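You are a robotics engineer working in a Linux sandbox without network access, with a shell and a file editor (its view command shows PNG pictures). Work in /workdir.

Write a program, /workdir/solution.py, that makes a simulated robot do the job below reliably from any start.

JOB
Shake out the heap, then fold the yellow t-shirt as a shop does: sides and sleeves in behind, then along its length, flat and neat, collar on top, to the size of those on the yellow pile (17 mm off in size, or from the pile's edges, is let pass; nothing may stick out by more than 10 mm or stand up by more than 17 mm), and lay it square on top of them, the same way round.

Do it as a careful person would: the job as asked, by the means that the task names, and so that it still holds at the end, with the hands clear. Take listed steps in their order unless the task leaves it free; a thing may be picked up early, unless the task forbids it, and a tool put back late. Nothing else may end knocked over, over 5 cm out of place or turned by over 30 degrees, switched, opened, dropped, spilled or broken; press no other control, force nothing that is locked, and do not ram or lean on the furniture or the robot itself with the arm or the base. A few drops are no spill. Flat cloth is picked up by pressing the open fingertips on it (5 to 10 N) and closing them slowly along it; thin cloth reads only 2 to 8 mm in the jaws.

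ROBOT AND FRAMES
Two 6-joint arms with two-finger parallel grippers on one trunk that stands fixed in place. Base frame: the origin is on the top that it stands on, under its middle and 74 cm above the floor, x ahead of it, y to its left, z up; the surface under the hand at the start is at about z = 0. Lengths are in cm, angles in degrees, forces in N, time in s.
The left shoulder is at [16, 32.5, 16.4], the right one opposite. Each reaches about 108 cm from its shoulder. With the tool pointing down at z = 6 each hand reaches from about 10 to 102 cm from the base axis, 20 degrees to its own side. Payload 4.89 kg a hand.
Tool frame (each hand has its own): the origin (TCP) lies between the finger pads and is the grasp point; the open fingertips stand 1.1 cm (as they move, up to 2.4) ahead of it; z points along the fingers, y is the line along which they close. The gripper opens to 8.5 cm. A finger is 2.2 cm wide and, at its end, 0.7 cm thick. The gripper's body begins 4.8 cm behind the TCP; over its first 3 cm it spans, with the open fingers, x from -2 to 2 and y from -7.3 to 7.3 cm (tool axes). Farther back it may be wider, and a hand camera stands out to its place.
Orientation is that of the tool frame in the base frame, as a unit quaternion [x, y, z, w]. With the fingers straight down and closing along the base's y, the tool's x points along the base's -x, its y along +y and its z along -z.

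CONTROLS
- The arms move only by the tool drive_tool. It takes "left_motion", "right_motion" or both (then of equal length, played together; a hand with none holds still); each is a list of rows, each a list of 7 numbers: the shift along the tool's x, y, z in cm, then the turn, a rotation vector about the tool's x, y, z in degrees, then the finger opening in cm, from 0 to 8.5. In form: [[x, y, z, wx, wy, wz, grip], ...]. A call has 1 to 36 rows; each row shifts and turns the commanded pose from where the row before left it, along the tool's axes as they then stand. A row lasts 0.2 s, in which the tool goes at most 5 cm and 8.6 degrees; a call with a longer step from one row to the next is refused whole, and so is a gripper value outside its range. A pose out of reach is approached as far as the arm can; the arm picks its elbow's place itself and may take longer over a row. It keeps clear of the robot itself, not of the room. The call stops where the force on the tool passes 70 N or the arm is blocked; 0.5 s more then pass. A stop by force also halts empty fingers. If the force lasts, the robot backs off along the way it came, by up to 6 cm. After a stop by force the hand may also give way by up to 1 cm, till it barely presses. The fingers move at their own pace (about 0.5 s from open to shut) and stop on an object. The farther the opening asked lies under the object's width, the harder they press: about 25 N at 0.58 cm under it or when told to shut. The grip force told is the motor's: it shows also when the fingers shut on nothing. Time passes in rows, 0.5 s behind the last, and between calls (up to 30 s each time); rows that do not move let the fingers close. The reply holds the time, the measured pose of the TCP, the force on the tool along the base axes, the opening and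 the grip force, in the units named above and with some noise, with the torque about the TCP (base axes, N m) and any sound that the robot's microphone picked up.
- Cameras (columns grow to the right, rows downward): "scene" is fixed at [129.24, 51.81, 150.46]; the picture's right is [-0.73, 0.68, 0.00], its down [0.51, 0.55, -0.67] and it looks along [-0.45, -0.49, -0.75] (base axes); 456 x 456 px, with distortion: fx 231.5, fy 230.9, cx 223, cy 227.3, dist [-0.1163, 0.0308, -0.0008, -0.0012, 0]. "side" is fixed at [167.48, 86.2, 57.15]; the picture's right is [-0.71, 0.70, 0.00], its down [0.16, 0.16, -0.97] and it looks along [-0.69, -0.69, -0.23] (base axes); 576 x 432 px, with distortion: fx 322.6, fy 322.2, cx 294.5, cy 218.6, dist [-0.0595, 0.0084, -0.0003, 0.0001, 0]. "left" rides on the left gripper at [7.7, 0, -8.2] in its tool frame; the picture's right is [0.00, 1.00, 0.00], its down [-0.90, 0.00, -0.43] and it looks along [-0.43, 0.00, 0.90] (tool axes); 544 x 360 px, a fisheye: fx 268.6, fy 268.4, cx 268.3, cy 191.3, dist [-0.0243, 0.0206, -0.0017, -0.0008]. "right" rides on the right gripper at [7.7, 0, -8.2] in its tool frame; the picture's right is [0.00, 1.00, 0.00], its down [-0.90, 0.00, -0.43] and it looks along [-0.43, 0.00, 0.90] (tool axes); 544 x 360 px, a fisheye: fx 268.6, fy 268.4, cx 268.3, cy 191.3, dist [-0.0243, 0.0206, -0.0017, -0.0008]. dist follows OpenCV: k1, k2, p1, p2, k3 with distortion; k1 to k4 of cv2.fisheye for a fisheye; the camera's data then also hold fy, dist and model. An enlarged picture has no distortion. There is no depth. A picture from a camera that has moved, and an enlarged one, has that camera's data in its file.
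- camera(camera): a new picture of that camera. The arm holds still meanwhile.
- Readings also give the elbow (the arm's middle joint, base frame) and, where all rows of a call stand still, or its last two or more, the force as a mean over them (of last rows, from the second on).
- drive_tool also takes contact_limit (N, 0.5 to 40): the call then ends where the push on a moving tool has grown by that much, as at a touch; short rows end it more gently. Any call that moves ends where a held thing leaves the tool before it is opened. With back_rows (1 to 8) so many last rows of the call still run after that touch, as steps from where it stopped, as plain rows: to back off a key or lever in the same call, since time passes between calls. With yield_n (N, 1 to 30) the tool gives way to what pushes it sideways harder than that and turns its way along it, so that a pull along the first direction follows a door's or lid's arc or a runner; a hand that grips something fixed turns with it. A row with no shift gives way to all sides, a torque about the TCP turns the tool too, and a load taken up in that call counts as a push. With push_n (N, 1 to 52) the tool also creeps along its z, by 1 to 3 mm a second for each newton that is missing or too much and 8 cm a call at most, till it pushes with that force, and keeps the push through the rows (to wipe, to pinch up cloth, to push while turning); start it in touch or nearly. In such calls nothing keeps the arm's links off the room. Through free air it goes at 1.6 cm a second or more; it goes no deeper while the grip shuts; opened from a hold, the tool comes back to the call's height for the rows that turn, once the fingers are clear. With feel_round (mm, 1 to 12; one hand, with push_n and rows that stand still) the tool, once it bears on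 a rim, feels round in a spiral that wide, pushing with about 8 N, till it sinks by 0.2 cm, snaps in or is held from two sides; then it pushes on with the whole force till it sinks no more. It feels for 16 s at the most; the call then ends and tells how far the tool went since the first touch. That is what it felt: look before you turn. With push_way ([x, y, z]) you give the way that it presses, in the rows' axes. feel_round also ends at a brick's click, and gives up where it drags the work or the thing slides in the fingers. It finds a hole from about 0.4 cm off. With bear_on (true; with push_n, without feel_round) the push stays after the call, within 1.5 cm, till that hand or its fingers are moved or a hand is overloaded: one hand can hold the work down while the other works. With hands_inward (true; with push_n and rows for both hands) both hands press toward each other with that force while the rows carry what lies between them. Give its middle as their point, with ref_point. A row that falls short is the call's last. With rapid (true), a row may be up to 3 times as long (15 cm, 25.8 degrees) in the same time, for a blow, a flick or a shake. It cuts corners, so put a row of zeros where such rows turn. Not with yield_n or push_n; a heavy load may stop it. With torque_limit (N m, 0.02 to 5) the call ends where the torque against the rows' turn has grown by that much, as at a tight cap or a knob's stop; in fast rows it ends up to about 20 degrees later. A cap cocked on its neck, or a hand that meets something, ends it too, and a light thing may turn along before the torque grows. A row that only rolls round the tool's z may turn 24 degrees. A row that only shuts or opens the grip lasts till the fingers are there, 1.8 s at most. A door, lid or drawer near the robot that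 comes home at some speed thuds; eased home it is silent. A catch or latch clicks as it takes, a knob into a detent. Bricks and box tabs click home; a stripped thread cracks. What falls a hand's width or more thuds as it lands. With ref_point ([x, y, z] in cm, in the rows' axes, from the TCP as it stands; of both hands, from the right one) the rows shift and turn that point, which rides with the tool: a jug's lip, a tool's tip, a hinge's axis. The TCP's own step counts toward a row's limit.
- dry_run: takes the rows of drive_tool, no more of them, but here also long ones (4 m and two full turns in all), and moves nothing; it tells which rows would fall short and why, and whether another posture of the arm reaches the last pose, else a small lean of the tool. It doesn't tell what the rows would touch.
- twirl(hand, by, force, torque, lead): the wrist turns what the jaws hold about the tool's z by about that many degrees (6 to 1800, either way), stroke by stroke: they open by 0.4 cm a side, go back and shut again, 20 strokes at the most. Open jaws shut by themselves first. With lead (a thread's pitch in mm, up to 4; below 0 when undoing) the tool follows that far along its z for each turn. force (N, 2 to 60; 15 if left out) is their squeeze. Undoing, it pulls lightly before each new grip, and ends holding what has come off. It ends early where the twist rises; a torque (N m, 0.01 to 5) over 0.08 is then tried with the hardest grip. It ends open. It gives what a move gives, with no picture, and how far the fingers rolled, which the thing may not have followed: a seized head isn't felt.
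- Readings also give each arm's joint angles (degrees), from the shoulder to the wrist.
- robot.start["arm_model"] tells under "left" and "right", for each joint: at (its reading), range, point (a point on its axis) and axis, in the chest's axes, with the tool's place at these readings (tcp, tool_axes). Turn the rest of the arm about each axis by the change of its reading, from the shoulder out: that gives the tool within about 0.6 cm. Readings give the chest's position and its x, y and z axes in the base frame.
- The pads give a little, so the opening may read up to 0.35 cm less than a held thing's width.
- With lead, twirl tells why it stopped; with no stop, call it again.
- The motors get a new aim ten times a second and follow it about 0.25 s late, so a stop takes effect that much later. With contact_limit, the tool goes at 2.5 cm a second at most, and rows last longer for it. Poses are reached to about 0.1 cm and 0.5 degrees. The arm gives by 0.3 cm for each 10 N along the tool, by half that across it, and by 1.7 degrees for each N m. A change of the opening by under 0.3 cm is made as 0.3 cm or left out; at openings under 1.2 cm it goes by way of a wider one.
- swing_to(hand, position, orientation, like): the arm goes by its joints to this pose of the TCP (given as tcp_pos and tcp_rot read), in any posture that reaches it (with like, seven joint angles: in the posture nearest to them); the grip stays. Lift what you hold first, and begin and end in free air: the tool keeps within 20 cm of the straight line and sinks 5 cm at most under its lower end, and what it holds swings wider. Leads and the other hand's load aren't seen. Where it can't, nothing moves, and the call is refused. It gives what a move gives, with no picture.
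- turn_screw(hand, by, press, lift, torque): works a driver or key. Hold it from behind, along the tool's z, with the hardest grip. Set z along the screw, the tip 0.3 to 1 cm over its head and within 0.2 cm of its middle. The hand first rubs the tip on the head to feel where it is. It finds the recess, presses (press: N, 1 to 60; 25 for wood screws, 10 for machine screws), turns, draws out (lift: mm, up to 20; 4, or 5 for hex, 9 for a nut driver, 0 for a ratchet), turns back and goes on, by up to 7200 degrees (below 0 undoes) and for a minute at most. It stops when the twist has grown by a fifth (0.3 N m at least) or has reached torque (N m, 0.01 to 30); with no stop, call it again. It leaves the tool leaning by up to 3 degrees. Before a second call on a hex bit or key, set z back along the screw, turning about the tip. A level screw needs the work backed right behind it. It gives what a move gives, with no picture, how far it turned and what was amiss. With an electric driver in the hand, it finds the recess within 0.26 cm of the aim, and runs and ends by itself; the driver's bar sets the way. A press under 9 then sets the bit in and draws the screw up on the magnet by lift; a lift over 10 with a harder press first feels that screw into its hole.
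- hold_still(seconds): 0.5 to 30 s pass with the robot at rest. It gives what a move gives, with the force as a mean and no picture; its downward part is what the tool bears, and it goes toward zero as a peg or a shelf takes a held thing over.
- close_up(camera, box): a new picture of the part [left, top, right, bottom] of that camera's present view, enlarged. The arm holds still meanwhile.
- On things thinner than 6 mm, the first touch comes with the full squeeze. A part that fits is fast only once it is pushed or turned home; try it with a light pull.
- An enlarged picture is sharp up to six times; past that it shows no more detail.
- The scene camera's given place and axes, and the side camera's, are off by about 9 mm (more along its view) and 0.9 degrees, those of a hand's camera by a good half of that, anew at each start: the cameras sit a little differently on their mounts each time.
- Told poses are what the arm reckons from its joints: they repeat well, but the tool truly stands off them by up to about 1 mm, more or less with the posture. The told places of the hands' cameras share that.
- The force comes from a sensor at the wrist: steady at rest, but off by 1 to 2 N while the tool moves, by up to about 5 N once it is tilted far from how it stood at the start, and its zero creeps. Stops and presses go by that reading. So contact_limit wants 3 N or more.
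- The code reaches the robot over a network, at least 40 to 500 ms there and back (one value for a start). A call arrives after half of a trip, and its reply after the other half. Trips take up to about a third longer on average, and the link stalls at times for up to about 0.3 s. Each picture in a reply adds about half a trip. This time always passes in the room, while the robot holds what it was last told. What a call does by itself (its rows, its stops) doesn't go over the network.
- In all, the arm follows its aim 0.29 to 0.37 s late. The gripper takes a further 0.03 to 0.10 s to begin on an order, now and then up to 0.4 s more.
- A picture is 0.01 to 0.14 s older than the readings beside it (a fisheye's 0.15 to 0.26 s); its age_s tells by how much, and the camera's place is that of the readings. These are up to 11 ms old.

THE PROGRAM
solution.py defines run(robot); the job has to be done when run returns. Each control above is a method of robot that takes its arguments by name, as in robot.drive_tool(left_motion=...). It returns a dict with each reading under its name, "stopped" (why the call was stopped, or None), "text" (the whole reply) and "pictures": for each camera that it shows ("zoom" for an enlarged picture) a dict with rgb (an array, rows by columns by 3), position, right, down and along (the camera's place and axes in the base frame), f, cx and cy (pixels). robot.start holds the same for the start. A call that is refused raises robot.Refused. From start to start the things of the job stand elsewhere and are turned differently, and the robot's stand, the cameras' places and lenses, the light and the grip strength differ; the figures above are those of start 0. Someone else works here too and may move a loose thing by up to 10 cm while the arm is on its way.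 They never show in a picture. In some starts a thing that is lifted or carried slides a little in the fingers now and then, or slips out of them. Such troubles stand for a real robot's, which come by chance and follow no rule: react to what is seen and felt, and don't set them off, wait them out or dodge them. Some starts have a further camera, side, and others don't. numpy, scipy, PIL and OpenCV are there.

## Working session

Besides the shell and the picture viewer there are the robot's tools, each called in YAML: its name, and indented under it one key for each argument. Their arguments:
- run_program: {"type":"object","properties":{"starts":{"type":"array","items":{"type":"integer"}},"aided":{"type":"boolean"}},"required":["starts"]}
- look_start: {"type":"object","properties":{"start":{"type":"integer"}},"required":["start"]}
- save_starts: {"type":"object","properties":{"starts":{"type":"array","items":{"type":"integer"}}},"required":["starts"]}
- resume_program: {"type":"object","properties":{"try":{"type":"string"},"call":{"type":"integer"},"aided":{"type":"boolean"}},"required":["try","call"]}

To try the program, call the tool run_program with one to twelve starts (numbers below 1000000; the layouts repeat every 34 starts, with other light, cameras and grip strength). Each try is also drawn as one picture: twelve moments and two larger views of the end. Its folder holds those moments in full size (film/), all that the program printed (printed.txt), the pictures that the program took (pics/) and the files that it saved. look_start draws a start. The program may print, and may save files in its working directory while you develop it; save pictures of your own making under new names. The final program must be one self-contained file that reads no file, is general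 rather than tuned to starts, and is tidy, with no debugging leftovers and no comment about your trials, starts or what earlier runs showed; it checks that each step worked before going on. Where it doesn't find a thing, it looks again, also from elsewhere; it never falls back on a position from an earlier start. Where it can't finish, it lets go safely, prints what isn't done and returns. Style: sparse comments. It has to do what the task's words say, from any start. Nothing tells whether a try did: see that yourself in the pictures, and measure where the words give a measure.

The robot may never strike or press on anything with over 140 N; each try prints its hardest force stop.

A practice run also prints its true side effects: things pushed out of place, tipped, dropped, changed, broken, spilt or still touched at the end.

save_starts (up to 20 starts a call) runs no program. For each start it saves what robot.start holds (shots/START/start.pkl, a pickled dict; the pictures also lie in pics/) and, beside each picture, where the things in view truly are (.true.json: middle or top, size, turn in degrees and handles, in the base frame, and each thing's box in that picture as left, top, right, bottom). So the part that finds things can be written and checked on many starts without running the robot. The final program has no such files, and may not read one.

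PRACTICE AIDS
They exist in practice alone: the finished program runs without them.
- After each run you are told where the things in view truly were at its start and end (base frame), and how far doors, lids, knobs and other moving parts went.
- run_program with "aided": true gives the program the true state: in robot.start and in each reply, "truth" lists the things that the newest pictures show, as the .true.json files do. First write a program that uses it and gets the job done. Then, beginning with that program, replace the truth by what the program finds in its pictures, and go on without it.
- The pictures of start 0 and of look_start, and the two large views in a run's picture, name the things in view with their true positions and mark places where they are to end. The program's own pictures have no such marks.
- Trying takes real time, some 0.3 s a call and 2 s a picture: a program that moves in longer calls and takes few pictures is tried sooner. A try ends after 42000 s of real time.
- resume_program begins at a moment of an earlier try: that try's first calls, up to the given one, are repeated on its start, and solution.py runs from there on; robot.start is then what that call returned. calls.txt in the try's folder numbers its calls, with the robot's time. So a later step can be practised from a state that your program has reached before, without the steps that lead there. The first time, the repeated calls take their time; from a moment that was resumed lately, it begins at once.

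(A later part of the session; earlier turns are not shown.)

```bash
cd /workdir; cat src/g_paths.py src/h_places.py
```

```text
# ---------------------------------------------------------------- the shirt and the ways it is handled

LENGTH, HALF_WIDTH = 44.0, 15.7
HALF_OUTLINE = [(0, 5.4), (5, 14), (10, 24), (18.3, 19.8), (18, HALF_WIDTH), (LENGTH, HALF_WIDTH)]
OUTLINE = np.array(HALF_OUTLINE + [(u, -v) for u, v in HALF_OUTLINE[::-1]])
SHOULDER = np.array([(5, 14), (6.5, 16.5), (10, 17.5), (16, 17)])
SLEEVE_GRIP, HEM_GRIP = SIDE_GRIPS = np.array([(10.5, 22.5), (42.5, 14.5)])
SLEEVE_SPAN, HEM_SPAN, DRAWS = 43.0, 28.5, (0, 6, 11)
LOPSIDED = 0.7  # the folded shirt hangs this much toward one side
HANG, LAY_BACK, LAY_CURVE = 45.0, 47.0, [(41, 38), (29, 28), (7, 4.5), (0, 1.0)]


def hand_line(angle):
    """The bearing from the right hand to the left, counted so that turning between two of them never crosses the arms."""
    return 90 + wrap(angle - 90)


def pinch_path(points, z, angle, opening, tilt=(0.0, 0.0)):
    path = Path(tilt)
    path.add("above", [at(point, z + 6) for point in points], angle, opening)
    path.add("pinch", [at(point, z) for point in points], angle, weight=1.5)
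    return path


def leave(path, way, opening, wipe):
    tips, angle = path.marks[-1][:, :3], path.marks[-1][1, 3]
    roll = path.marks[-1][:, 4:6].mean(0)
    path.add("open", tips + 0.1 * UP, angle, opening, roll)
    path.add("wipe", tips + wipe, angle, opening, roll)
    path.add("rise", tips + wipe + at(way, 5), angle, opening, roll)


class Lay:
    """Where hanging cloth is laid out: the hands end at `end`, going along `angle`, the left one on that side."""

    def __init__(self, end, angle, side, cost, hand=None):
        self.end, self.way, self.cost, self.hand = end, heading(angle), cost, hand
        self.side = side  # dev
        self.line = hand_line(angle + 90 * side)
        self.top = end - LAY_BACK * self.way

    def finish(self, path, gap):
        path.hold("stretch", self.top, HANG, self.line, gap)
        path.hold("shake", self.top, HANG - 10, self.line, gap)
        path.hold("shake", self.top, HANG, self.line, gap)
        for back, z in LAY_CURVE:
            path.hold("lay", self.end - back * self.way, z, self.line, gap)
        path.weights[-1] = 1.0
        leave(path, self.way, 1.4, at(3.5 * self.way, -0.2))
        return path

    def path_from(self, points, z, opening, gap):
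        line = hand_line(bearing(points[0] - points[1])) if gap else self.line
        path = pinch_path(points, z, line, opening)
        path.add("lift", [at(point, 6 + 3 * z) for point in points], line)
        path.carry("lift", self.top, HANG, self.line, np.clip(gap - 2, 0, max(dist(*points) - 2, 20)))
        return self.finish(path, gap)


def flap_path(points, feet, line, opening, level, slack, draw=0.0):
    """Takes the cloth at the points over the crease on which the feet lie, after drawing all of it that far out."""
    inward, radius = unit(feet[0] - points[0]), np.linalg.norm(feet - points, axis=1) - opening / 2
    path, feet = pinch_path(points, 0.0, line, opening), feet - draw * inward
    for share in (0.3, 1.0) if draw else ():
        path.add("fold", [at(point - share * draw * inward, 1.2) for point in points], line)
    for turn in (30, 60, 90, 120, 150, 180):
        across, up = heading(turn)
        heights = 0.5 + 0.9 * radius * up + (level - 0.5) * turn / 180
        path.add("fold", np.c_[feet - np.outer(radius * across, inward), heights], line, roll=inward * turn / 5)
    path.weights[-1] = 1.0
    leave(path, inward, slack, at((3 * slack - 1) * inward, 0.0))
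    return path


def crease_at(u, width):
    """Where a side is folded for that width; the strip narrows toward the hem, which spreads again when it hangs."""
    return width / 2 + 0.45 - 0.035 * u


def side_fold_path(frame, grips, width, level, order):
    """Takes the sleeve and the hem corner (u, v) over the crease; with order 1 the left hand has the hem."""
    grips, line = grips[::-order], hand_line(frame.angle + 90 - 90 * order)
    feet = np.c_[grips[:, 0], np.sign(grips[:, 1]) * crease_at(grips[:, 0], width)]
    return flap_path(frame.xy(grips), frame.xy(feet), line, 2.5, np.array([level, 1.5])[::-order], 1.4)


def drag_path(points, line, shift):
    """Draws the cloth along the table by these points."""
    path = pinch_path(points, 0.0, line, 2.5)
    for share, z in ((0.3, 1.5), (1.0, 1.0)):
        path.add("drag", [at(point + share * shift, z) for point in points], line)
    path.weights[-1] = 1.0
    leave(path, unit(shift), 1.4, at(3.5 * unit(shift), -0.2))
    return path


def grips_of(box, u, side):
    """Two spots across a folded shirt, the left hand's on that side, and the line between the hands."""
    across = side * (box.width / 2 - 1.7)
    return box.xy([(u, across), (u, -across)]), hand_line(box.angle + 90 * side)


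def hem_fold_path(strip, crease, side, draw):
    strip = strip.narrowed(1.1)
    points, line = grips_of(strip, strip.length - 1.1, side)
    return flap_path(points, grips_of(strip, crease, side)[0], line, 2.8, 2.2, 1.6, draw)


def fold_pinch_path(packet, points, line):
    return pinch_path(points, 0.4, line, 5.0, 8 * packet.axes[0])


def leave_fold(path, way):
    tips, line = path.marks[-1][:, :3], path.marks[-1][1, 3]
    path.weights[-1] = 1.0
    for stage, rise in (("open", 0.9), ("rise", 6.2)):
        path.add(stage, tips + at(2.8 * way, rise), line, 6.4, 20 * way)
    return path


def pile_keys(path, pile, side, packet, run_up):
    """Draws the hanging shirt's lower end over the pile's collar end, lays it down and opens the far fingers."""
    line, gap, hang = hand_line(pile.angle - 90 * side), packet.width - 3.7, pile.length - 4.2
    end, way = (pile.length + packet.length) / 2 - 3.6, pile.axes[0]
    keys = [(-run_up, hang + 2, 0), (-run_up / 2.4, hang - 3, 0), (4.5, hang - 7, 10), (11, 7.5, 15), (end - 3, 4, 20), (end, 1.8, 20)]
    (path.carry if path.marks else path.hold)("lift", pile.xy((-run_up, LOPSIDED)), pile.top + hang + 5, line, gap)
    for along, height, roll in keys:
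        path.hold("lay", pile.xy((along, LOPSIDED * min(1, 1.1 - along / 22))), pile.top + height, line, gap, roll=roll * way)
    return leave_fold(path, way)


def place_path(packet, pile, side, run_up):
    """Lifts the folded shirt by its fold and takes it to the pile."""
    points, line = grips_of(packet, packet.length - 2.0, side)
    path, hang = fold_pinch_path(packet, points, line), pile.length - 4.0
    for along, height in ((0.06, 0.14), (0.27, 0.47), (0.46, 0.8), (0.58, 1.1), (0.6, 1.3)):
        path.hold("lift", packet.xy((packet.length - 4 - along * hang, 0)), 1 + height * hang, line, packet.width - 3.7)
    return pile_keys(path, pile, side, packet, run_up)


def towed(packet, far, turn):
    """Where the folded shirt trails when the middle of its fold is drawn that far, along a way turned that much."""
    angle = packet.angle + turn * (1 - math.exp(-far / 17))
    fold = packet.xy((packet.length, 0)) + far * heading(packet.angle + turn)
    return Box(fold - packet.length / 2 * heading(angle), angle, packet.length, packet.width)


def tow_path(packet, far, turn):
    path = fold_pinch_path(packet, packet.xy([(packet.length - 2.0, 0)] * 2), packet.angle + 90)
    for share in (0.1, 0.3, 0.6, 1.0):
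        box = towed(packet, share * far, turn)
        path.hold("drag", box.xy((box.length - 3.4, 0)), 1.8, box.angle + 90, 0, roll=20 * box.axes[0])
    return leave_fold(path, box.axes[0])


# ---------------------------------------------------------------- choosing where to work

def edge_spots(outline):
    return np.concatenate([np.linspace(a, b, 5)[1:] for a, b in zip(outline, np.roll(outline, -1, axis=0))])


def mirrored(half):
    return np.concatenate([half, np.array(half[::-1]) * [1, -1]])


def by_cost(things):
    return sorted(things, key=lambda thing: thing.cost)


class Layout:
    """Ranks the places on the table for laying the shirt out and for folding it."""

    def __init__(self, planner):
        self.planner, self.scene, self.arms = planner, planner.scene, planner.rig.arms
        self.grid, self.missed = Grid((15, 0), 92, 4.0), []
        self.ease = {z: [self._ease(arm, z) for arm in self.arms] for z in (0.0, HANG)}
        spots = MAP.points()[::5, ::5, :2][self.scene.free[::5, ::5] > 10]
        self.angles = np.tile(np.arange(0, 360, 15), len(spots))
        self.centres = np.repeat(spots, 24, axis=0)
        ways = np.stack([np.cos(np.radians(self.angles)), np.sin(np.radians(self.angles))], -1)
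        self.axes = np.stack([ways, ways[:, ::-1] * [-1, 1]], 1)
        self.pile_ways = {side: self._pile_way(side) for side in (1, -1)}
        self.pile_sides = {side: way[0] for side, way in self.pile_ways.items()}
        self.folding = self._folding_zone()
        self.opening = self._opening_places(1) + self._opening_places(-1)
        self.lines = self._line_places(0) + self._line_places(1)
        brief = lambda lays: [(l.end.round().tolist(), round(bearing(l.way)), l.side, round(float(l.cost), 1)) for l in by_cost(lays)[:10]]  # dev
        log("layout", self.behind, self.bound, self.pile_ways, "\n  folding", {k: brief(v) for k, v in self.folding.items()}, "\n  opening", brief(self.opening), "\n  lines", brief(self.lines))  # dev

    def _ease(self, arm, z):
        tips = self.grid.points(z)[:, :, None]
        leans = np.array([size * heading(way) for size in (25, 50) for way in range(0, 360, 45)] + [(0, 0)])
        states = np.zeros((*tips.shape[:2], len(leans), 7))
        states[..., 3] = np.degrees(np.arctan2(tips[..., 1] - arm.base[1], tips[..., 0] - arm.base[0]))
        states[..., 4:6] = leans
        rots = rotations(states)
        room = arm.solve(tips - REACH * rots[..., 2], rots)[2]
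        return np.minimum((strain(room) + (leans ** 2).sum(1) / 700).min(-1), 100)

    def _ring(self, left, right):
        return np.stack([self.arms[0].base[:2] + 0 * left, left, right, self.arms[1].base[:2] + 0 * right], -2)

    def _crossing(self, left, right):
        ring = self._ring(left, right)
        return 0.08 * np.maximum(0, 15 - segment_gaps(ring[..., None, :2, :], ring[..., None, 2:, :])[..., 0, 0]) ** 2

    def effort(self, left, right, z=0.0):
        """A quick guess at the cost of having the hands at these places."""
        return sum(self.grid.sample(ease, tip) for ease, tip in zip(self.ease[z], (left, right))) + self._crossing(left, right)

    def is_behind(self, left, right):
        """Whether the arms and the cloth between these places pass behind the mast."""
        ring = self._ring(left, right)
        return wrap(np.diff(np.degrees(np.arctan2(ring[..., 1], ring[..., 0] - MAST_X)))).sum(-1) > 0

    def _xy(self, u, v):
        """That spot of the shirt for every candidate place."""
        return self.centres + np.array([u - LENGTH / 2, v]) @ self.axes

    def _holding(self, left, right, z=0.0):
        """The effort of a hold from which the cloth can be carried within the chosen zone."""
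        spots = self._xy(*left), self._xy(*right)
        return self.effort(*spots, z) + 300 * (self.is_behind(*spots) != self.behind)

    def _pair(self, u, v):
        return self.effort(self._xy(u, v), self._xy(u, -v))

    def _crowding(self, outline):
        ring = np.array([self._xy(*uv) for uv in edge_spots(outline)])
        margin, apart = (np.min([MAP.sample(room, spots) for spots in ring], axis=0) for room in (self.scene.free, self.scene.apart))
        return 0.25 * (np.maximum(0, 5 - margin) ** 2 + np.maximum(0, 6 - apart) ** 2) + 10 * np.maximum(0, -margin) + 1e3 * (margin < -5)

    def _sweep(self, u, gap):
        """The cost of the mast being in the way of cloth that is laid out toward u."""
        beyond = np.abs(np.einsum("kij,kj->ki", self.axes, self._xy(u - LAY_BACK / 2, 0))) - [LAY_BACK / 2, gap / 2]
        return 3 * np.maximum(0, 2.5 - beyond.max(-1)) ** 2

    def _laying(self, u, side, gap):
        return sum(self._holding((along, side * gap / 2), (along, -side * gap / 2), z) for along, z in ((u - LAY_BACK, HANG), (u, 0.0)))

    def _best(self, costs, count):
        """The cheapest candidates that differ from one another."""
        costs, chosen, apart = costs.copy(), [], 7.0 if count < 20 else 3.0
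        while len(chosen) < count and costs.min() < self.bound:
            k = costs.argmin()
            chosen.append(k)
            costs[(np.linalg.norm(self.centres - self.centres[k], axis=1) < apart) & (np.abs(wrap(self.angles - self.angles[k])) < 3 * apart)] = np.inf
        return chosen

    def _pile_way(self, side):
        """The cost of laying the shirt on the pile, with the run-up and the narrowing of the hold that it takes."""
        pile, best = self.scene.pile, (np.inf, 6.0, 0.0)
        for extra, run_up, narrower in ((0, 6.0, 0.0), (4, 3.0, 0.0), (12, 3.0, 2.0), (20, 3.0, 4.0)):
            if extra < best[0]:
                packet = Box(pile.centre, pile.angle, pile.length - 0.5, pile.width - narrower)
                best = min(best, (extra + self.planner.fit(pile_keys(Path(), pile, side, packet, run_up)).cost, run_up, narrower))
        return best

    def _folding_zone(self):
        """Folding places before the mast; on a cramped table, the cheaper ones of a longer search before and behind it."""
        found = []
        for self.behind, self.bound, self.tries in ((False, 120.0, 12), (False, 300.0, 45), (True, 300.0, 45)):
            places = {side: self._folding_places(side) for side in (1, -1)}
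            found += [(lay.cost, self.behind, places) for lay in places[1] + places[-1]]
            if found and self.bound < 300:
                break
        if not found:
            raise Trouble("there is no room to fold the shirt")
        _, self.behind, places = min(found, key=lambda entry: entry[0])
        return places

    def _folding_places(self, side):
        """Lays, with the left hand on that side, after which the shirt can be folded and taken to the pile."""
        pile, crowding = self.scene.pile, self._crowding(OUTLINE - [[2, 0]] * (OUTLINE[:, :1] < 5))
        costs = crowding + self._laying(HEM_GRIP[0], side, HEM_SPAN) + self._sweep(HEM_GRIP[0], HEM_SPAN)
        for flap in (1, -1):
            spots = [[self._xy(u, flap * across) for u, across in (grip, (grip[0], pile.width - grip[1]))] for grip in SIDE_GRIPS]
            costs += np.minimum(*(sum(self.effort(*pair) for pair in zip(*spots[::order])) for order in (1, -1)))
        costs += np.min([self._pair(LENGTH - 1, 7.7 * s) + self._pair(3 + draw, 7.7 * s) + 5 * draw for s in (1, -1) for draw in DRAWS], axis=0)
        if not self.behind:
            costs += np.minimum(*(self._pair(pile.length - 2, 7.7 * s) + cost - min(self.pile_sides.values()) for s, cost in self.pile_sides.items()))
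        lays = []
        for k in self._best(costs, self.tries):
            frame = Frame(self._xy(0, 0)[k], self.angles[k])
            lay = Lay(frame.xy((HEM_GRIP[0] - 1.3, 0)), frame.angle, side, crowding[k])
            bound = min([self.bound] + [other.cost + (20 if self.tries < 20 else 10) for other in lays])
            lay.cost += self.planner.fit(lay.finish(Path(), HEM_SPAN), bound=bound).cost
            if lay.cost < bound:
                lay.cost += self._hem_pinch(frame, side, 25.0)
                lay.cost += self.folding_cost(frame, bound - lay.cost)
            if lay.cost < bound:
                lays.append(lay)
        return lays

    def _hem_pinch(self, frame, side, most):
        points = frame.xy(HEM_GRIP * [[1, side], [1, -side]])
        plan = self.planner.fit(pinch_path(points, 0.0, hand_line(frame.angle + 90 * side), 2.7), bound=most)
        return min(most, plan.cost + 3 * self._crossing(*points))

    def _opening_places(self, side):
        """Lays by the tips, after which the hem can be taken to a folding place whichever face is up."""
        crowding = self._crowding(mirrored([(LENGTH - 32, 17), (LENGTH - 8, 17), (LENGTH, SLEEVE_SPAN / 2 + 2)]))
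        least = min(lay.cost for lay in self.folding[1] + self.folding[-1])
        folding = {s: min([lay.cost - least for lay in lays], default=100.0) for s, lays in self.folding.items()}

        def onward(pinch):
            return sum(np.minimum(*(pinch[s] + folding[s * face] for s in (1, -1))) for face in (1, -1)) / 2

        costs = crowding + onward({s: 1.5 * self._holding((LENGTH - 28, -s * 14), (LENGTH - 28, s * 14)) for s in (1, -1)})
        lays = []
        for k in self._best(costs + self._laying(LENGTH, side, SLEEVE_SPAN) + self._sweep(LENGTH, SLEEVE_SPAN), self.tries):
            lay = Lay(self._xy(LENGTH, 0)[k], self.angles[k], side, crowding[k])
            lay.cost += self.planner.fit(lay.finish(Path(), SLEEVE_SPAN), bound=self.bound).cost
            if lay.cost < np.inf:
                frames = [Frame(lay.end + ahead * lay.way, self.angles[k] + 180) for ahead in (10, 15)]
                lay.cost += onward({s: sum(self._hem_pinch(frame, s, 100.0) for frame in frames) / 2 for s in (1, -1)})
                lays.append(lay)
        return lays

    def _line_places(self, i):
        """Lays by that hand alone, after which both hands can take the two ends."""
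        costs = self._crowding(mirrored([(LENGTH - 46, 8), (LENGTH, 8)]))
        costs += np.minimum(*(self._holding(*[(LENGTH - 40, 0), (LENGTH, 0)][::order]) for order in (1, -1)))
        reach = sum(self.grid.sample(self.ease[z][i], self._xy(u, 0)) for u, z in ((LENGTH - LAY_BACK, HANG), (LENGTH, 0.0)))
        lays = []
        for k in self._best(costs + reach + self._sweep(LENGTH, 14), 8):
            lay = Lay(self._xy(LENGTH, 0)[k], self.angles[k], 1, costs[k], i)
            lay.cost += self.planner.alone(lay.finish(Path(), 0), i).cost
            lays += [lay] if lay.cost < np.inf else []
        return lays

    def folding_cost(self, frame, bound):
        pile, least, cost = self.scene.pile, min(self.pile_sides.values()), 0.0
        for flap in (1, -1):
            cost += self.side_fold(frame, SIDE_GRIPS * [1, flap], 1.5, bound - cost).cost
        fold = self.hem_fold(Box(frame.xy((LENGTH / 2, 0)), frame.angle, LENGTH, pile.width - 0.8), bound - cost)
        cost += fold.cost - least
        return cost + (self.towing if self.behind else self.placing)(fold.outcome, bound - cost).cost if cost < bound else np.inf

    def _cheapest(self, paths, bound):
        best = NO_PLAN
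        for path in sorted(paths, key=lambda path: self.effort(*path.marks[1][:, :2])):
            if bound > 0:
                best = by_cost([best, self.planner.fit(path, bound=min(bound, best.cost))])[0]
        return best

    def _trespass(self, *outlines):
        """How far these outlines go beyond the free part of the table, and how far into what stands on it."""
        spots = np.concatenate([edge_spots(outline) for outline in outlines])
        return np.array([-MAP.sample(room, spots).min() for room in (self.scene.free, self.scene.apart)])

    def tug(self, frame, grips, across, bound=250.0):
        """Draws the flat shirt that far across by a sleeve and a hem corner."""
        lines = {order: hand_line(frame.angle + 90 - 90 * order) for order in (1, -1)}
        return self._cheapest([drag_path(frame.xy(grips[::-order]), line, across * frame.axes[1]) for order, line in lines.items()], bound)

    def tug_ways(self, frame):
        """How far across the shirt can be drawn, there and back; nothing if there is no room for that."""
        costs = {(): 200.0}
        for across in (7, -7, 4.5, -4.5):
            aside, grips = Frame(frame.xy((0, across)), frame.angle), SIDE_GRIPS * [1, np.sign(across)]
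            if (self._trespass(aside.xy(OUTLINE)) < [7, 1]).all():
                there, back = self.tug(frame, grips, across, 100.0), self.tug(aside, grips * [1, -1], -across, 100.0)
                costs[across, -across] = there.cost + back.cost - 10 * abs(across)
        log("tugs", costs)  # dev
        return min(costs, key=costs.get)

    def side_fold(self, frame, grips, level, bound=250.0):
        return self._cheapest([side_fold_path(frame, grips, self.scene.pile.width, level, order) for order in (1, -1)], bound)

    def hem_fold(self, strip, bound=250.0):
        """Folds the hem up to the collar, drawing the strip along first if the hands have no room there."""
        best, crease = NO_PLAN, max(self.scene.pile.length + 0.1, strip.length / 2)
        for draw in DRAWS:
            plan = self._cheapest([hem_fold_path(strip, crease, side, draw) for side in (1, -1)], min(bound, best.cost) - 5 * draw)
            if plan is not NO_PLAN:
                best, plan.cost = plan, plan.cost + 5 * draw
                best.outcome = Box(strip.xy((draw + crease / 2, 0)), strip.angle, crease - 1, strip.width + 0.6)
        return best

    def placing(self, packet, bound=250.0):
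        sides = [side for side, cost in self.pile_sides.items() if cost < bound] or [1, -1]
        ways = [(side, *self.pile_ways[side][1:]) for side in sides]
        return self._cheapest([place_path(packet.narrowed(by), self.scene.pile, side, run_up) for side, run_up, by in ways], bound)

    def towing(self, packet, bound=250.0):
        """One hand draws the folded shirt to where both can take it to the pile."""
        ways, best = [], NO_PLAN
        for far, turn in itertools.product(range(6, 70, 6), range(-48, 49, 3)):
            goal, passed = towed(packet, far, turn), [towed(packet, gone, turn).corners() for gone in np.linspace(0, far, 7)[1:]]
            grips = {side: grips_of(goal, goal.length - 2, side)[0] for side in (1, -1)}
            guess = min(self.effort(*grips[s]) + 300 * self.is_behind(*grips[s]) + cost for s, cost in self.pile_sides.items())
            overhang, overlap = self._trespass(*passed)
            if guess < bound and overhang < 0.5 and overlap < 0:
                extra = far / 20 + abs(turn) / 10 + 2 * max(0, overlap + 3.5) ** 2
                ways.append((guess + extra, extra, far, turn, goal))
        for guess, extra, far, turn, goal in sorted(ways, key=lambda way: way[0])[:20]:
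            if guess + 3 < best.cost:
                plan = by_cost(self.planner.alone(tow_path(packet, far, turn), i, bound=60) for i in (0, 1))[0]
                cost = plan.cost + extra + (self.placing(goal, min(bound, best.cost)).cost if plan is not NO_PLAN else 0)
                if cost < min(bound, best.cost):
                    best, plan.cost, plan.outcome = plan, cost, goal
        return best

    def spreading(self, options, opening, gap, twists):
        """The cheapest of the options (the two hands' grips, lays), as a plan whose outcome is its lay."""
        best, tries = NO_PLAN, []
        for points, lays in options:
            line = hand_line(bearing(points[0] - points[1]))
            if lays and self.is_behind(*points) == self.behind and sum(dist(points, pair) < 4 for pair in self.missed) < 2:
                pinches = self.planner.plans(pinch_path(points, 0.0, line, opening), twists, 100.0)[:3]
                tries += [(pinches[0].cost + lay.cost + abs(lay.line - line) / 90, points, lay, pinches) for lay in lays if pinches]
        for least, points, lay, pinches in sorted(tries, key=lambda entry: entry[0])[:8]:
            if least < best.cost:
                pairs = [pinch.twists for pinch in pinches] if len(twists) > 4 else twists
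                plan = self.planner.fit(lay.path_from(points, 0.0, opening, gap), pairs, min(self.bound + 30, best.cost - lay.cost))
                if plan.cost + lay.cost < best.cost:
                    best, plan.cost, plan.outcome = plan, plan.cost + lay.cost, lay
        return best

    def trailing(self, points, z):
        """One hand pinches the first of these spots that it can, and lays the cloth out in a line."""
        for point, lay in itertools.product(points, by_cost(self.lines)[:6]):
            plan = self.planner.alone(lay.path_from(np.array([point, point]), z, 3.0, 0), lay.hand, 30)
            if plan is not NO_PLAN:
                plan.outcome = lay
                return plan
        raise Trouble("the shirt is out of reach")

    def setting_down(self, i, place):
        """That hand lays what it holds at that place out in a line."""
        lays = [lay for lay in self.lines if lay.hand == i]
        for lay in sorted(lays, key=lambda lay: lay.cost + dist(lay.top, place) / 3):
            plan = self.planner.alone(lay.finish(Path(), 0), i)
            if plan is not NO_PLAN:
                plan.outcome = lay
                return plan
        return NO_PLAN
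```

```bash
cd /workdir; cat src/j_hands.py src/f_scene.py src/dev.py
```

```text
# ---------------------------------------------------------------- carrying out plans

PRESS, STIFFNESS = 7.3, 33.0


class Hands:
    """Pinches cloth and takes it through a plan's stages."""

    def __init__(self, rig):
        self.rig, self.used = rig, np.array([True, True])

    def holding(self, least=0.1):
        return np.array([least < self.rig.width(i) < 2.2 and self.rig.state[i, 6] == 0 for i in (0, 1)])

    def press(self, goal):
        """Presses the fingertips down; tells whether they met nothing well above the goal."""
        rig, level = self.rig, goal[:, 2].copy()
        zero = np.array([rig.force(i)[2] for i in (0, 1)])
        for _ in range(8):
            rig.follow([goal], contact_limit=12)
            push = np.array([rig.force(i)[2] for i in (0, 1)]) - zero
            say(rig, "press %s" % push.round(1))  # dev
            if ((push > 4) & (rig.state[:, 2] > level + 3)).any():
                return False
            off = self.used & (np.abs(push - PRESS) > 3.3)
            if not off.any():
                break
            heights = np.where(push < 1.5, np.minimum(goal[:, 2], rig.state[:, 2] - 0.3), rig.state[:, 2] + (push - PRESS) / STIFFNESS)
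            goal = rig.state.copy()
            goal[off, 2] = np.maximum(heights, level - 0.8)[off]
        return True

    def approach(self, plan):
        self.used = plan.used
        self.rig.travel(*plan.states[0])
        plan.states[..., 3] += 360 * np.round((self.rig.state[:, 3] - plan.states[0, :, 3]) / 360)

    def pinch(self, plan, inward=None, least=0.14):
        """Presses the open fingertips on the cloth and closes them along it; tells whether the hands hold it."""
        try:
            self.approach(plan)
        except Trouble as trouble:
            print("Not pinched:", trouble)
            return False
        rig, opening, goal = self.rig, plan["above"][..., 6].min(), plan["pinch"][0]
        goal[:, 6] = opening
        goal[:, 2] += 0.4 * np.sin(np.radians(np.hypot(goal[:, 4], goal[:, 5]))) - 0.08
        if self.press(goal):
            rows = self.closing(opening) if inward is None else self.gathering(opening, inward)
            rows[-2::-2, :, :4] += [(*0.11 * heading(yaw), 0, 1.0) for yaw in rig.state[:, 3]]
            rig.play(rows)
            say(rig, "pinched")  # dev
            if self.holding(least)[self.used].all():
                return True
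        self.let_go()
        return False

    def closing(self, opening):
        rows = np.repeat(self.rig.state[None], 4, axis=0)
        rows[..., 6] = opening * np.array([0.72, 0.45, 0.2, 0])[:, None]
        return rows

    def gathering(self, opening, inward):
        """Rows in which the inner finger stays put on the cloth while the outer one pushes its edge up."""
        gaps, across = np.linspace(opening, 0.8, 7), rotations(self.rig.state)[..., 1]
        rows = np.repeat(self.rig.state[None], len(gaps), axis=0)
        rows[..., :3] += (opening - np.r_[gaps[1:], 0.8])[:, None, None] / 2 * across * np.sign(across[:, :2] @ inward)[:, None]
        rows[..., 6] = np.r_[gaps[:-1], 0][:, None]
        return rows

    def check_hold(self):
        if not self.holding()[self.used].all():
            raise Trouble("the shirt slipped out of a hand")

    def move(self, keys, step=4.6, firm=False):
        """Follows the keys; where the cloth slips out of a hand, it goes on unless the hold has to be firm."""
        rig = self.rig
        way = rows = densify(np.concatenate([rig.state[None], keys]), step)
        for _ in range(4):
            stopped = rig.play(rows)
            say(rig, "moved")  # dev
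            if firm:
                self.check_hold()
            if stopped and "left the tool" not in stopped:
                break
            if np.abs(way[-1] - rig.state)[:, :3].max() < 1.5:
                return
            reached = np.abs(way - rig.state)[..., :3].sum((1, 2)).argmin()
            rows = densify(np.concatenate([rig.state[None], way[min(reached + 1, len(way) - 1):]]))
        raise Trouble("the arms were stopped on their way")

    def amend(self, plan, stage, change):
        """Changes the plan from that stage on by as much of the change as the arms have room for."""
        later = plan.states[np.flatnonzero(plan.stages == stage)[0]:]
        shares = [share for share in (0.25, 0.5, 0.75, 1) if self.rig.room(densify(later + share * change, 2.0)).min() > 2.6]
        later += max(shares, default=0) * change

    def stretch(self, plan, most):
        """Moves the hands apart till the cloth is taut, and fits the rest of the plan to that."""
        rig, planned = self.rig, plan["stretch"][-1]
        left, right = fingertips(planned)
        apart = np.array([[1], [-1]]) * np.r_[unit(left - right), 0, 0, 0, 0] / 2
        widest = max([extra for extra in np.linspace(0, most, 7) if rig.room(planned + extra * apart) > 2.8], default=0)
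        rig.follow([planned + widest * apart], contact_limit=4)
        say(rig, "stretched")  # dev
        self.check_hold()
        log("gap", round(dist(*fingertips(rig.state)) - 0.9, 1))  # dev
        self.amend(plan, "shake", (dist(*fingertips(rig.state)) - 0.9 - dist(left, right)) * apart)

    def shake(self, plan):
        down, up = plan["shake"]
        self.move([up], firm=True)
        self.rig.follow([down, down, up, up, down, down, up], step=14, turn=24, rapid=True)
        say(self.rig, "shaken")  # dev
        self.check_hold()

    def lay_out(self, plan, by_hem=False):
        """Lifts the pinched cloth and lays it out; two hands draw it taut first, and shake it unless they hold its hem."""
        self.move(plan["lift"], firm=True)
        if self.used.all():
            self.stretch(plan, 3.8 if by_hem else 9.0)
            if not by_hem:
                self.shake(plan)
        self.lay_down(plan)

    def lay_down(self, plan):
        self.move(np.concatenate([plan["shake"][-1:], plan["lay"]]), step=3, firm=True)
        self.release(plan)

    def lay_on_pile(self, plan, way):
        """Lays the folded shirt down once it hangs still; a thicker bite has taken up more of its length."""
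        bite = np.clip((self.rig.width(0) + self.rig.width(1)) / 2 - 0.78, -0.1, 0.25)
        self.amend(plan, "lay", np.r_[-5 * bite * way, np.zeros(5)])
        self.move(plan["lift"], step=3.2, firm=True)
        self.rig.settle(1.5)
        self.check_hold()
        self.move(plan["lay"], step=3.2)
        self.withdraw(plan)

    def release(self, plan):
        """Parts the fingers a little and wipes them off the cloth."""
        opened = plan["open"][-1]
        self.rig.follow([opened, opened, plan["wipe"][-1], plan["rise"][-1]], step=1.2 * np.array([1, 1, 1, 3.8]))
        say(self.rig, "released")  # dev

    def withdraw(self, plan):
        """Draws the lower finger out from under the fold while the upper one lifts off it."""
        rig, opened = self.rig, plan["open"][-1]
        opened[:, 2] = rig.state[:, 2] + 2.8 * np.abs(rotations(opened)[:, 2, 1])
        rows = np.linspace(rig.state, opened, 9)[1:]
        rows[..., 6] = np.linspace(0.8, opened[:, 6], 8)
        rig.play(np.concatenate([rows, densify(np.array([opened, opened, plan["rise"][-1]]), 2.0)]))
        say(rig, "released")  # dev

    def let_go(self):
        """Opens the fingers, low down if they hold cloth, and lifts them clear."""
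        rig = self.rig
        if self.holding().any():
            rig.follow([[changed(state, z=min(state[2], 10)) for state in rig.state]], contact_limit=8)
        opened = np.array([changed(state, (0, 0, 0.3), grip=max(state[6], 4.0)) for state in rig.state])
        rig.follow([opened, [changed(state, z=max(state[2], 14)) for state in opened]], step=[0.11, 4.6])


# ---------------------------------------------------------------- the table and what lies on it

MAP = Grid((15, 0), 100, 0.5)


def find_table(views):
    """The corners of the rectangle whose edges all views agree on."""
    total, count = np.zeros((2, MAP.size, MAP.size), np.float32), np.zeros((MAP.size, MAP.size), np.float32)
    for view in views:
        rgb, seen = view.flat(MAP)
        slopes = np.array(np.gradient(MAP.blur(grey(rgb), 0.5))[::-1])
        total += seen * slopes / (np.hypot(*slopes) + 0.015)
        count += seen
    edge, known = total / np.maximum(count, 2), count > 0
    ticks, best = np.arange(-120, 120, 0.5), (-np.inf, None)

    def evidence(angle):
        axes = np.array([heading(angle), heading(angle + 90)])
        turned = np.stack(np.meshgrid(ticks, ticks, indexing="ij"), -1) @ axes
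        cells = MAP.cells(turned).astype(np.float32)
        x, y, seen = (cv2.remap(layer, cells, None, cv2.INTER_LINEAR) for layer in (*edge, known.astype(np.float32)))
        return axes, [np.abs(x * axes[0, 0] + y * axes[0, 1]), np.abs(x * axes[1, 0] + y * axes[1, 1]).T], [seen, seen.T]

    angles = np.arange(0, 90, 0.5)
    sharpness = [sum(np.sort((layer ** 2).sum(1))[-6:].sum() for layer in evidence(a)[1]) for a in angles]
    axes, layers, seen = evidence(angles[np.argmax(sharpness)])
    lines = []
    for layer in layers:
        profile = (layer ** 2).sum(1)
        peaks = np.flatnonzero(profile == ndimage.maximum_filter1d(profile, 7))
        peaks = peaks[np.argsort(-profile[peaks])]
        lines += [peaks[ticks[peaks] < -2][:6], peaks[ticks[peaks] > 2][:6]]
    sums = [np.cumsum(ndimage.maximum_filter1d(layer, 3, axis=0) - 0.3 * s, axis=1) for layer, s in zip(layers, seen)]
    for a, b, c, d in itertools.product(*lines):
        score = (sums[0][[a, b], d] - sums[0][[a, b], c]).sum() + (sums[1][[c, d], b] - sums[1][[c, d], a]).sum()
        score -= 0.3 * (b - a + d - c)
        if score > best[0] and min(b - a, d - c) > 100:
            best = (score, ticks[[[a, c], [b, c], [b, d], [a, d]]] @ axes)
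    log("table", best[0], best[1].round().tolist())  # dev
    if best[0] < 0:
        raise Trouble("the table's edges were not found")
    return best[1]


def colours(rgb, table):
    """What is yellow and what is red in a picture, told against the bare table in that picture."""
    if table.sum() < 100:
        return np.zeros((2, *table.shape), bool)
    red, green, blue = np.moveaxis(np.log(cv2.GaussianBlur(rgb, (0, 0), 0.8).astype(np.float32) + 8), -1, 0)
    yellow, red = green - blue - 0.8 * (red - green), red - green - 0.3 * (green - blue)
    bare = table & (yellow < np.percentile(yellow[table], 15) + 0.12)
    yellow, red = yellow - np.median(yellow[bare]), red - np.median(red[bare])
    strong = yellow[table & (yellow > 0.16)]
    return yellow > max(0.12, 0.45 * np.median(strong) if len(strong) > 100 else 0.16), red > 0.11


def votes(masks, seen):
    """For each cell, the share of the views seeing it that put it in the mask."""
    return np.sum(np.array(masks) & seen, axis=0) / np.maximum(np.sum(seen, axis=0), 1)


def hull(points):
    return cv2.convexHull(np.asarray(points, np.float32))[:, 0].astype(float)


def find_things(views, table):
    """The footprints of the yellow things and of all others."""
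    yellow, busy, seen = [], [], []
    for view in views:
        rgb, clear = view.flat(MAP, 2.0)
        clear &= MAP.grow(table, -2)
        yellow.append(ndimage.binary_fill_holes(MAP.close(colours(rgb, clear)[0], 1.5)))
        sharp = np.hypot(*np.gradient(grey(rgb))) > 0.06
        busy.append(MAP.blur(sharp & clear, 2.0) > 0.12 * MAP.blur(clear, 2.0))
        seen.append(clear)
    yellow = [MAP.fill(hull(MAP.outline(piece))) for piece in MAP.pieces(MAP.close(votes(yellow, seen) > 0.6, -1), 60)]
    busy = votes(busy, seen) > 0.8
    for piece in yellow:
        busy &= ~MAP.grow(piece, 6)
    others = MAP.pieces(MAP.close(MAP.close(busy, 2), -3), 50)
    return yellow, [MAP.fill(hull(MAP.outline(piece))) for piece in others]


class Frame:
    """Shirt coordinates laid on the table: u runs from the collar to the hem, v across."""

    def __init__(self, origin, angle):
        self.origin, self.angle = np.asarray(origin, float), angle
        self.axes = np.array([heading(angle), heading(angle + 90)])

    def xy(self, uv):
        return self.origin + np.asarray(uv, float) @ self.axes

    def uv(self, xy):
        return (np.asarray(xy, float) - self.origin) @ self.axes.T


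class Box(Frame):
    """A folded shirt's rectangle, with the origin in the middle of its collar end."""

    def __init__(self, centre, angle, length, width, top=0.0):
        super().__init__(centre - length / 2 * heading(angle), angle)
        self.centre, self.length, self.width, self.top = centre, length, width, top

    def narrowed(self, by):
        return Box(self.centre, self.angle, self.length, self.width - by, self.top)

    def outside(self, xy):
        """How far these spots lie beyond its edges."""
        return (np.abs((xy - self.centre) @ self.axes.T) - [self.length / 2, self.width / 2]).max(-1)

    def corners(self, margin=0.0):
        signs = np.array([(1, 1), (-1, 1), (-1, -1), (1, -1)])
        return self.centre + signs * [self.length / 2 + margin, self.width / 2 + margin] @ self.axes


class Scene:
    """The table and what has to be left alone on it."""

    def __init__(self, rig, table, others, pile):
        self.table, self.others = table, others
        self.feet = [(arm.base[:2], 8.5) for arm in rig.arms] + [(np.zeros(2), 6.0)]
        self.set_pile(pile)

    def set_pile(self, pile):
        self.pile = pile
        things = [(mask, 10.0) for mask in self.others] + [(MAP.fill(pile.corners(1.5)), pile.top)]
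        free = self.table.copy()
        self.height = np.zeros(free.shape, np.float32)
        for mask, top in things:
            free &= ~mask
            self.height = np.maximum(self.height, np.clip(top + 1.5 * (MAP.depth(mask) + 1.5), 0, top))
        for centre, radius in self.feet:
            free &= np.linalg.norm(MAP.points()[..., :2] - centre, axis=-1) > radius
        self.free, self.apart = MAP.depth(free), MAP.depth(free | ~self.table)

    def headroom(self, links):
        ends, bulk = links[..., 4:10, :, :], LINK_RADII[4:10] + [4, 1, 1, 0, 0, 0]
        return (ends[..., 2] - bulk[:, None] - MAP.sample(self.height, ends[..., :2])).min((-1, -2))


import pickle, time
T0 = time.time()
COUNT = [0]
def keep(name, obj):
    COUNT[0] += 1
    with open("k%03d_%s.pkl" % (COUNT[0], name), "wb") as f: pickle.dump(obj, f)
def log(*a):
    with open("log.txt", "a") as f: print(*a, file=f)
def say(rig, tag):
    L = rig.reply
    log(tag, "t=%.1f real=%.0f" % (L["clock"], time.time() - T0), *[f"{h[0]}:{L[h+'_tcp_pos']} F{L[h+'_wrist_force']} w{L[h+'_width']}" for h in HANDS], L["stopped"] or "")
def tee(rep):
    for t in rep.get("truth", []):
        if t["name"] == "yellow t-shirt": return t
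TAG = ["x"]
def tell(rep):
    t = tee(rep)
    if t: log("   ", COUNT[0], TAG[0], t["own_corners"], t["neck"], t["lies_open"], t["top_z"], "real=%.0f" % (time.time() - T0))
class Budget(Exception): pass
def budget():
    if time.time() - T0 > LIMIT[0]: raise Budget()
LIMIT = [3000]
CAMS = {}
KEYS = {(41, 59, 28, 39, 5, 34): 0, (40, 49, 28, 39, 5, 32): 1, (56, 3, 30, 51, -50, 27): 2, (52, 58, 37, 39, 2, 32): 3, (41, 60, 29, 39, 4, 30): 4, (40, 45, 36, 39, 2, 36): 5, (41, 52, 34, 47, 1, 29): 6, (44, 55, 31, 46, 9, 31): 7, (40, 46, 36, 39, 5, 35): 8, (54, 14, 33, 59, -49, 34): 9, (42, 55, 35, 39, 4, 34): 10, (56, 7, 29, 47, -46, 31): 11, (41, 54, 29, 47, 2, 30): 12, (39, 54, 32, 56, 2, 31): 13, (60, 2, 30, 54, -47, 35): 14, (54, 57, 26, 47, 8, 36): 15, (47, 1, 27, 45, -34, 37): 16, (46, 11, 37, 58, -37, 35): 17, (45, 61, 30, 38, 7, 37): 18, (55, 10, 28, 48, -36, 35): 19, (44, 56, 30, 39, 5, 33): 20, (55, 11, 27, 56, -36, 34): 21, (44, 60, 27, 39, 3, 36): 22, (37, 55, 27, 39, 2, 35): 23, (45, 52, 28, 39, 3, 36): 24, (55, 10, 32, 60, -51, 34): 25, (42, 58, 34, 47, 3, 32): 26, (46, 62, 29, 47, 1, 27): 27, (42, 60, 31, 46, 9, 30): 28, (56, 6, 37, 55, -33, 35): 29, (44, 51, 28, 39, 5, 37): 30, (47, 63, 29, 39, 3, 35): 31, (52, 56, 35, 39, 0, 36): 32, (39, 52, 32, 47, 9, 32): 33}
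def which(robot):
    k = np.array(robot.start['left_tcp_pos'] + robot.start['right_tcp_pos'])
    return min(KEYS.items(), key=lambda e: dist(e[0], k))[1]

VARIANTS = {}
def setup(robot):
    log("start", which(robot))
def snap(rig, point, half, tag):
    if "side" not in rig.robot.start["pictures"] or not hasattr(rig.robot, "dry_run"): return
    v = View(rig.robot.start["pictures"]["side"]); c = v.pixels(point); r = half * v.focal[0] / dist(v.place, point)
    try:
        rep = rig.robot.close_up(camera="side", box=np.clip([c - r, c + r], 0, v.clear.shape[::-1]).round().astype(int).ravel().tolist())
    except rig.robot.Refused as e: return log("snap refused", e)
    keep("side-" + tag, dict(pic=rep["pictures"]["zoom"], truth=rep.get("truth"))); TAG0 = TAG[0]; TAG[0] = tag; tell(rep); TAG[0] = TAG0
```

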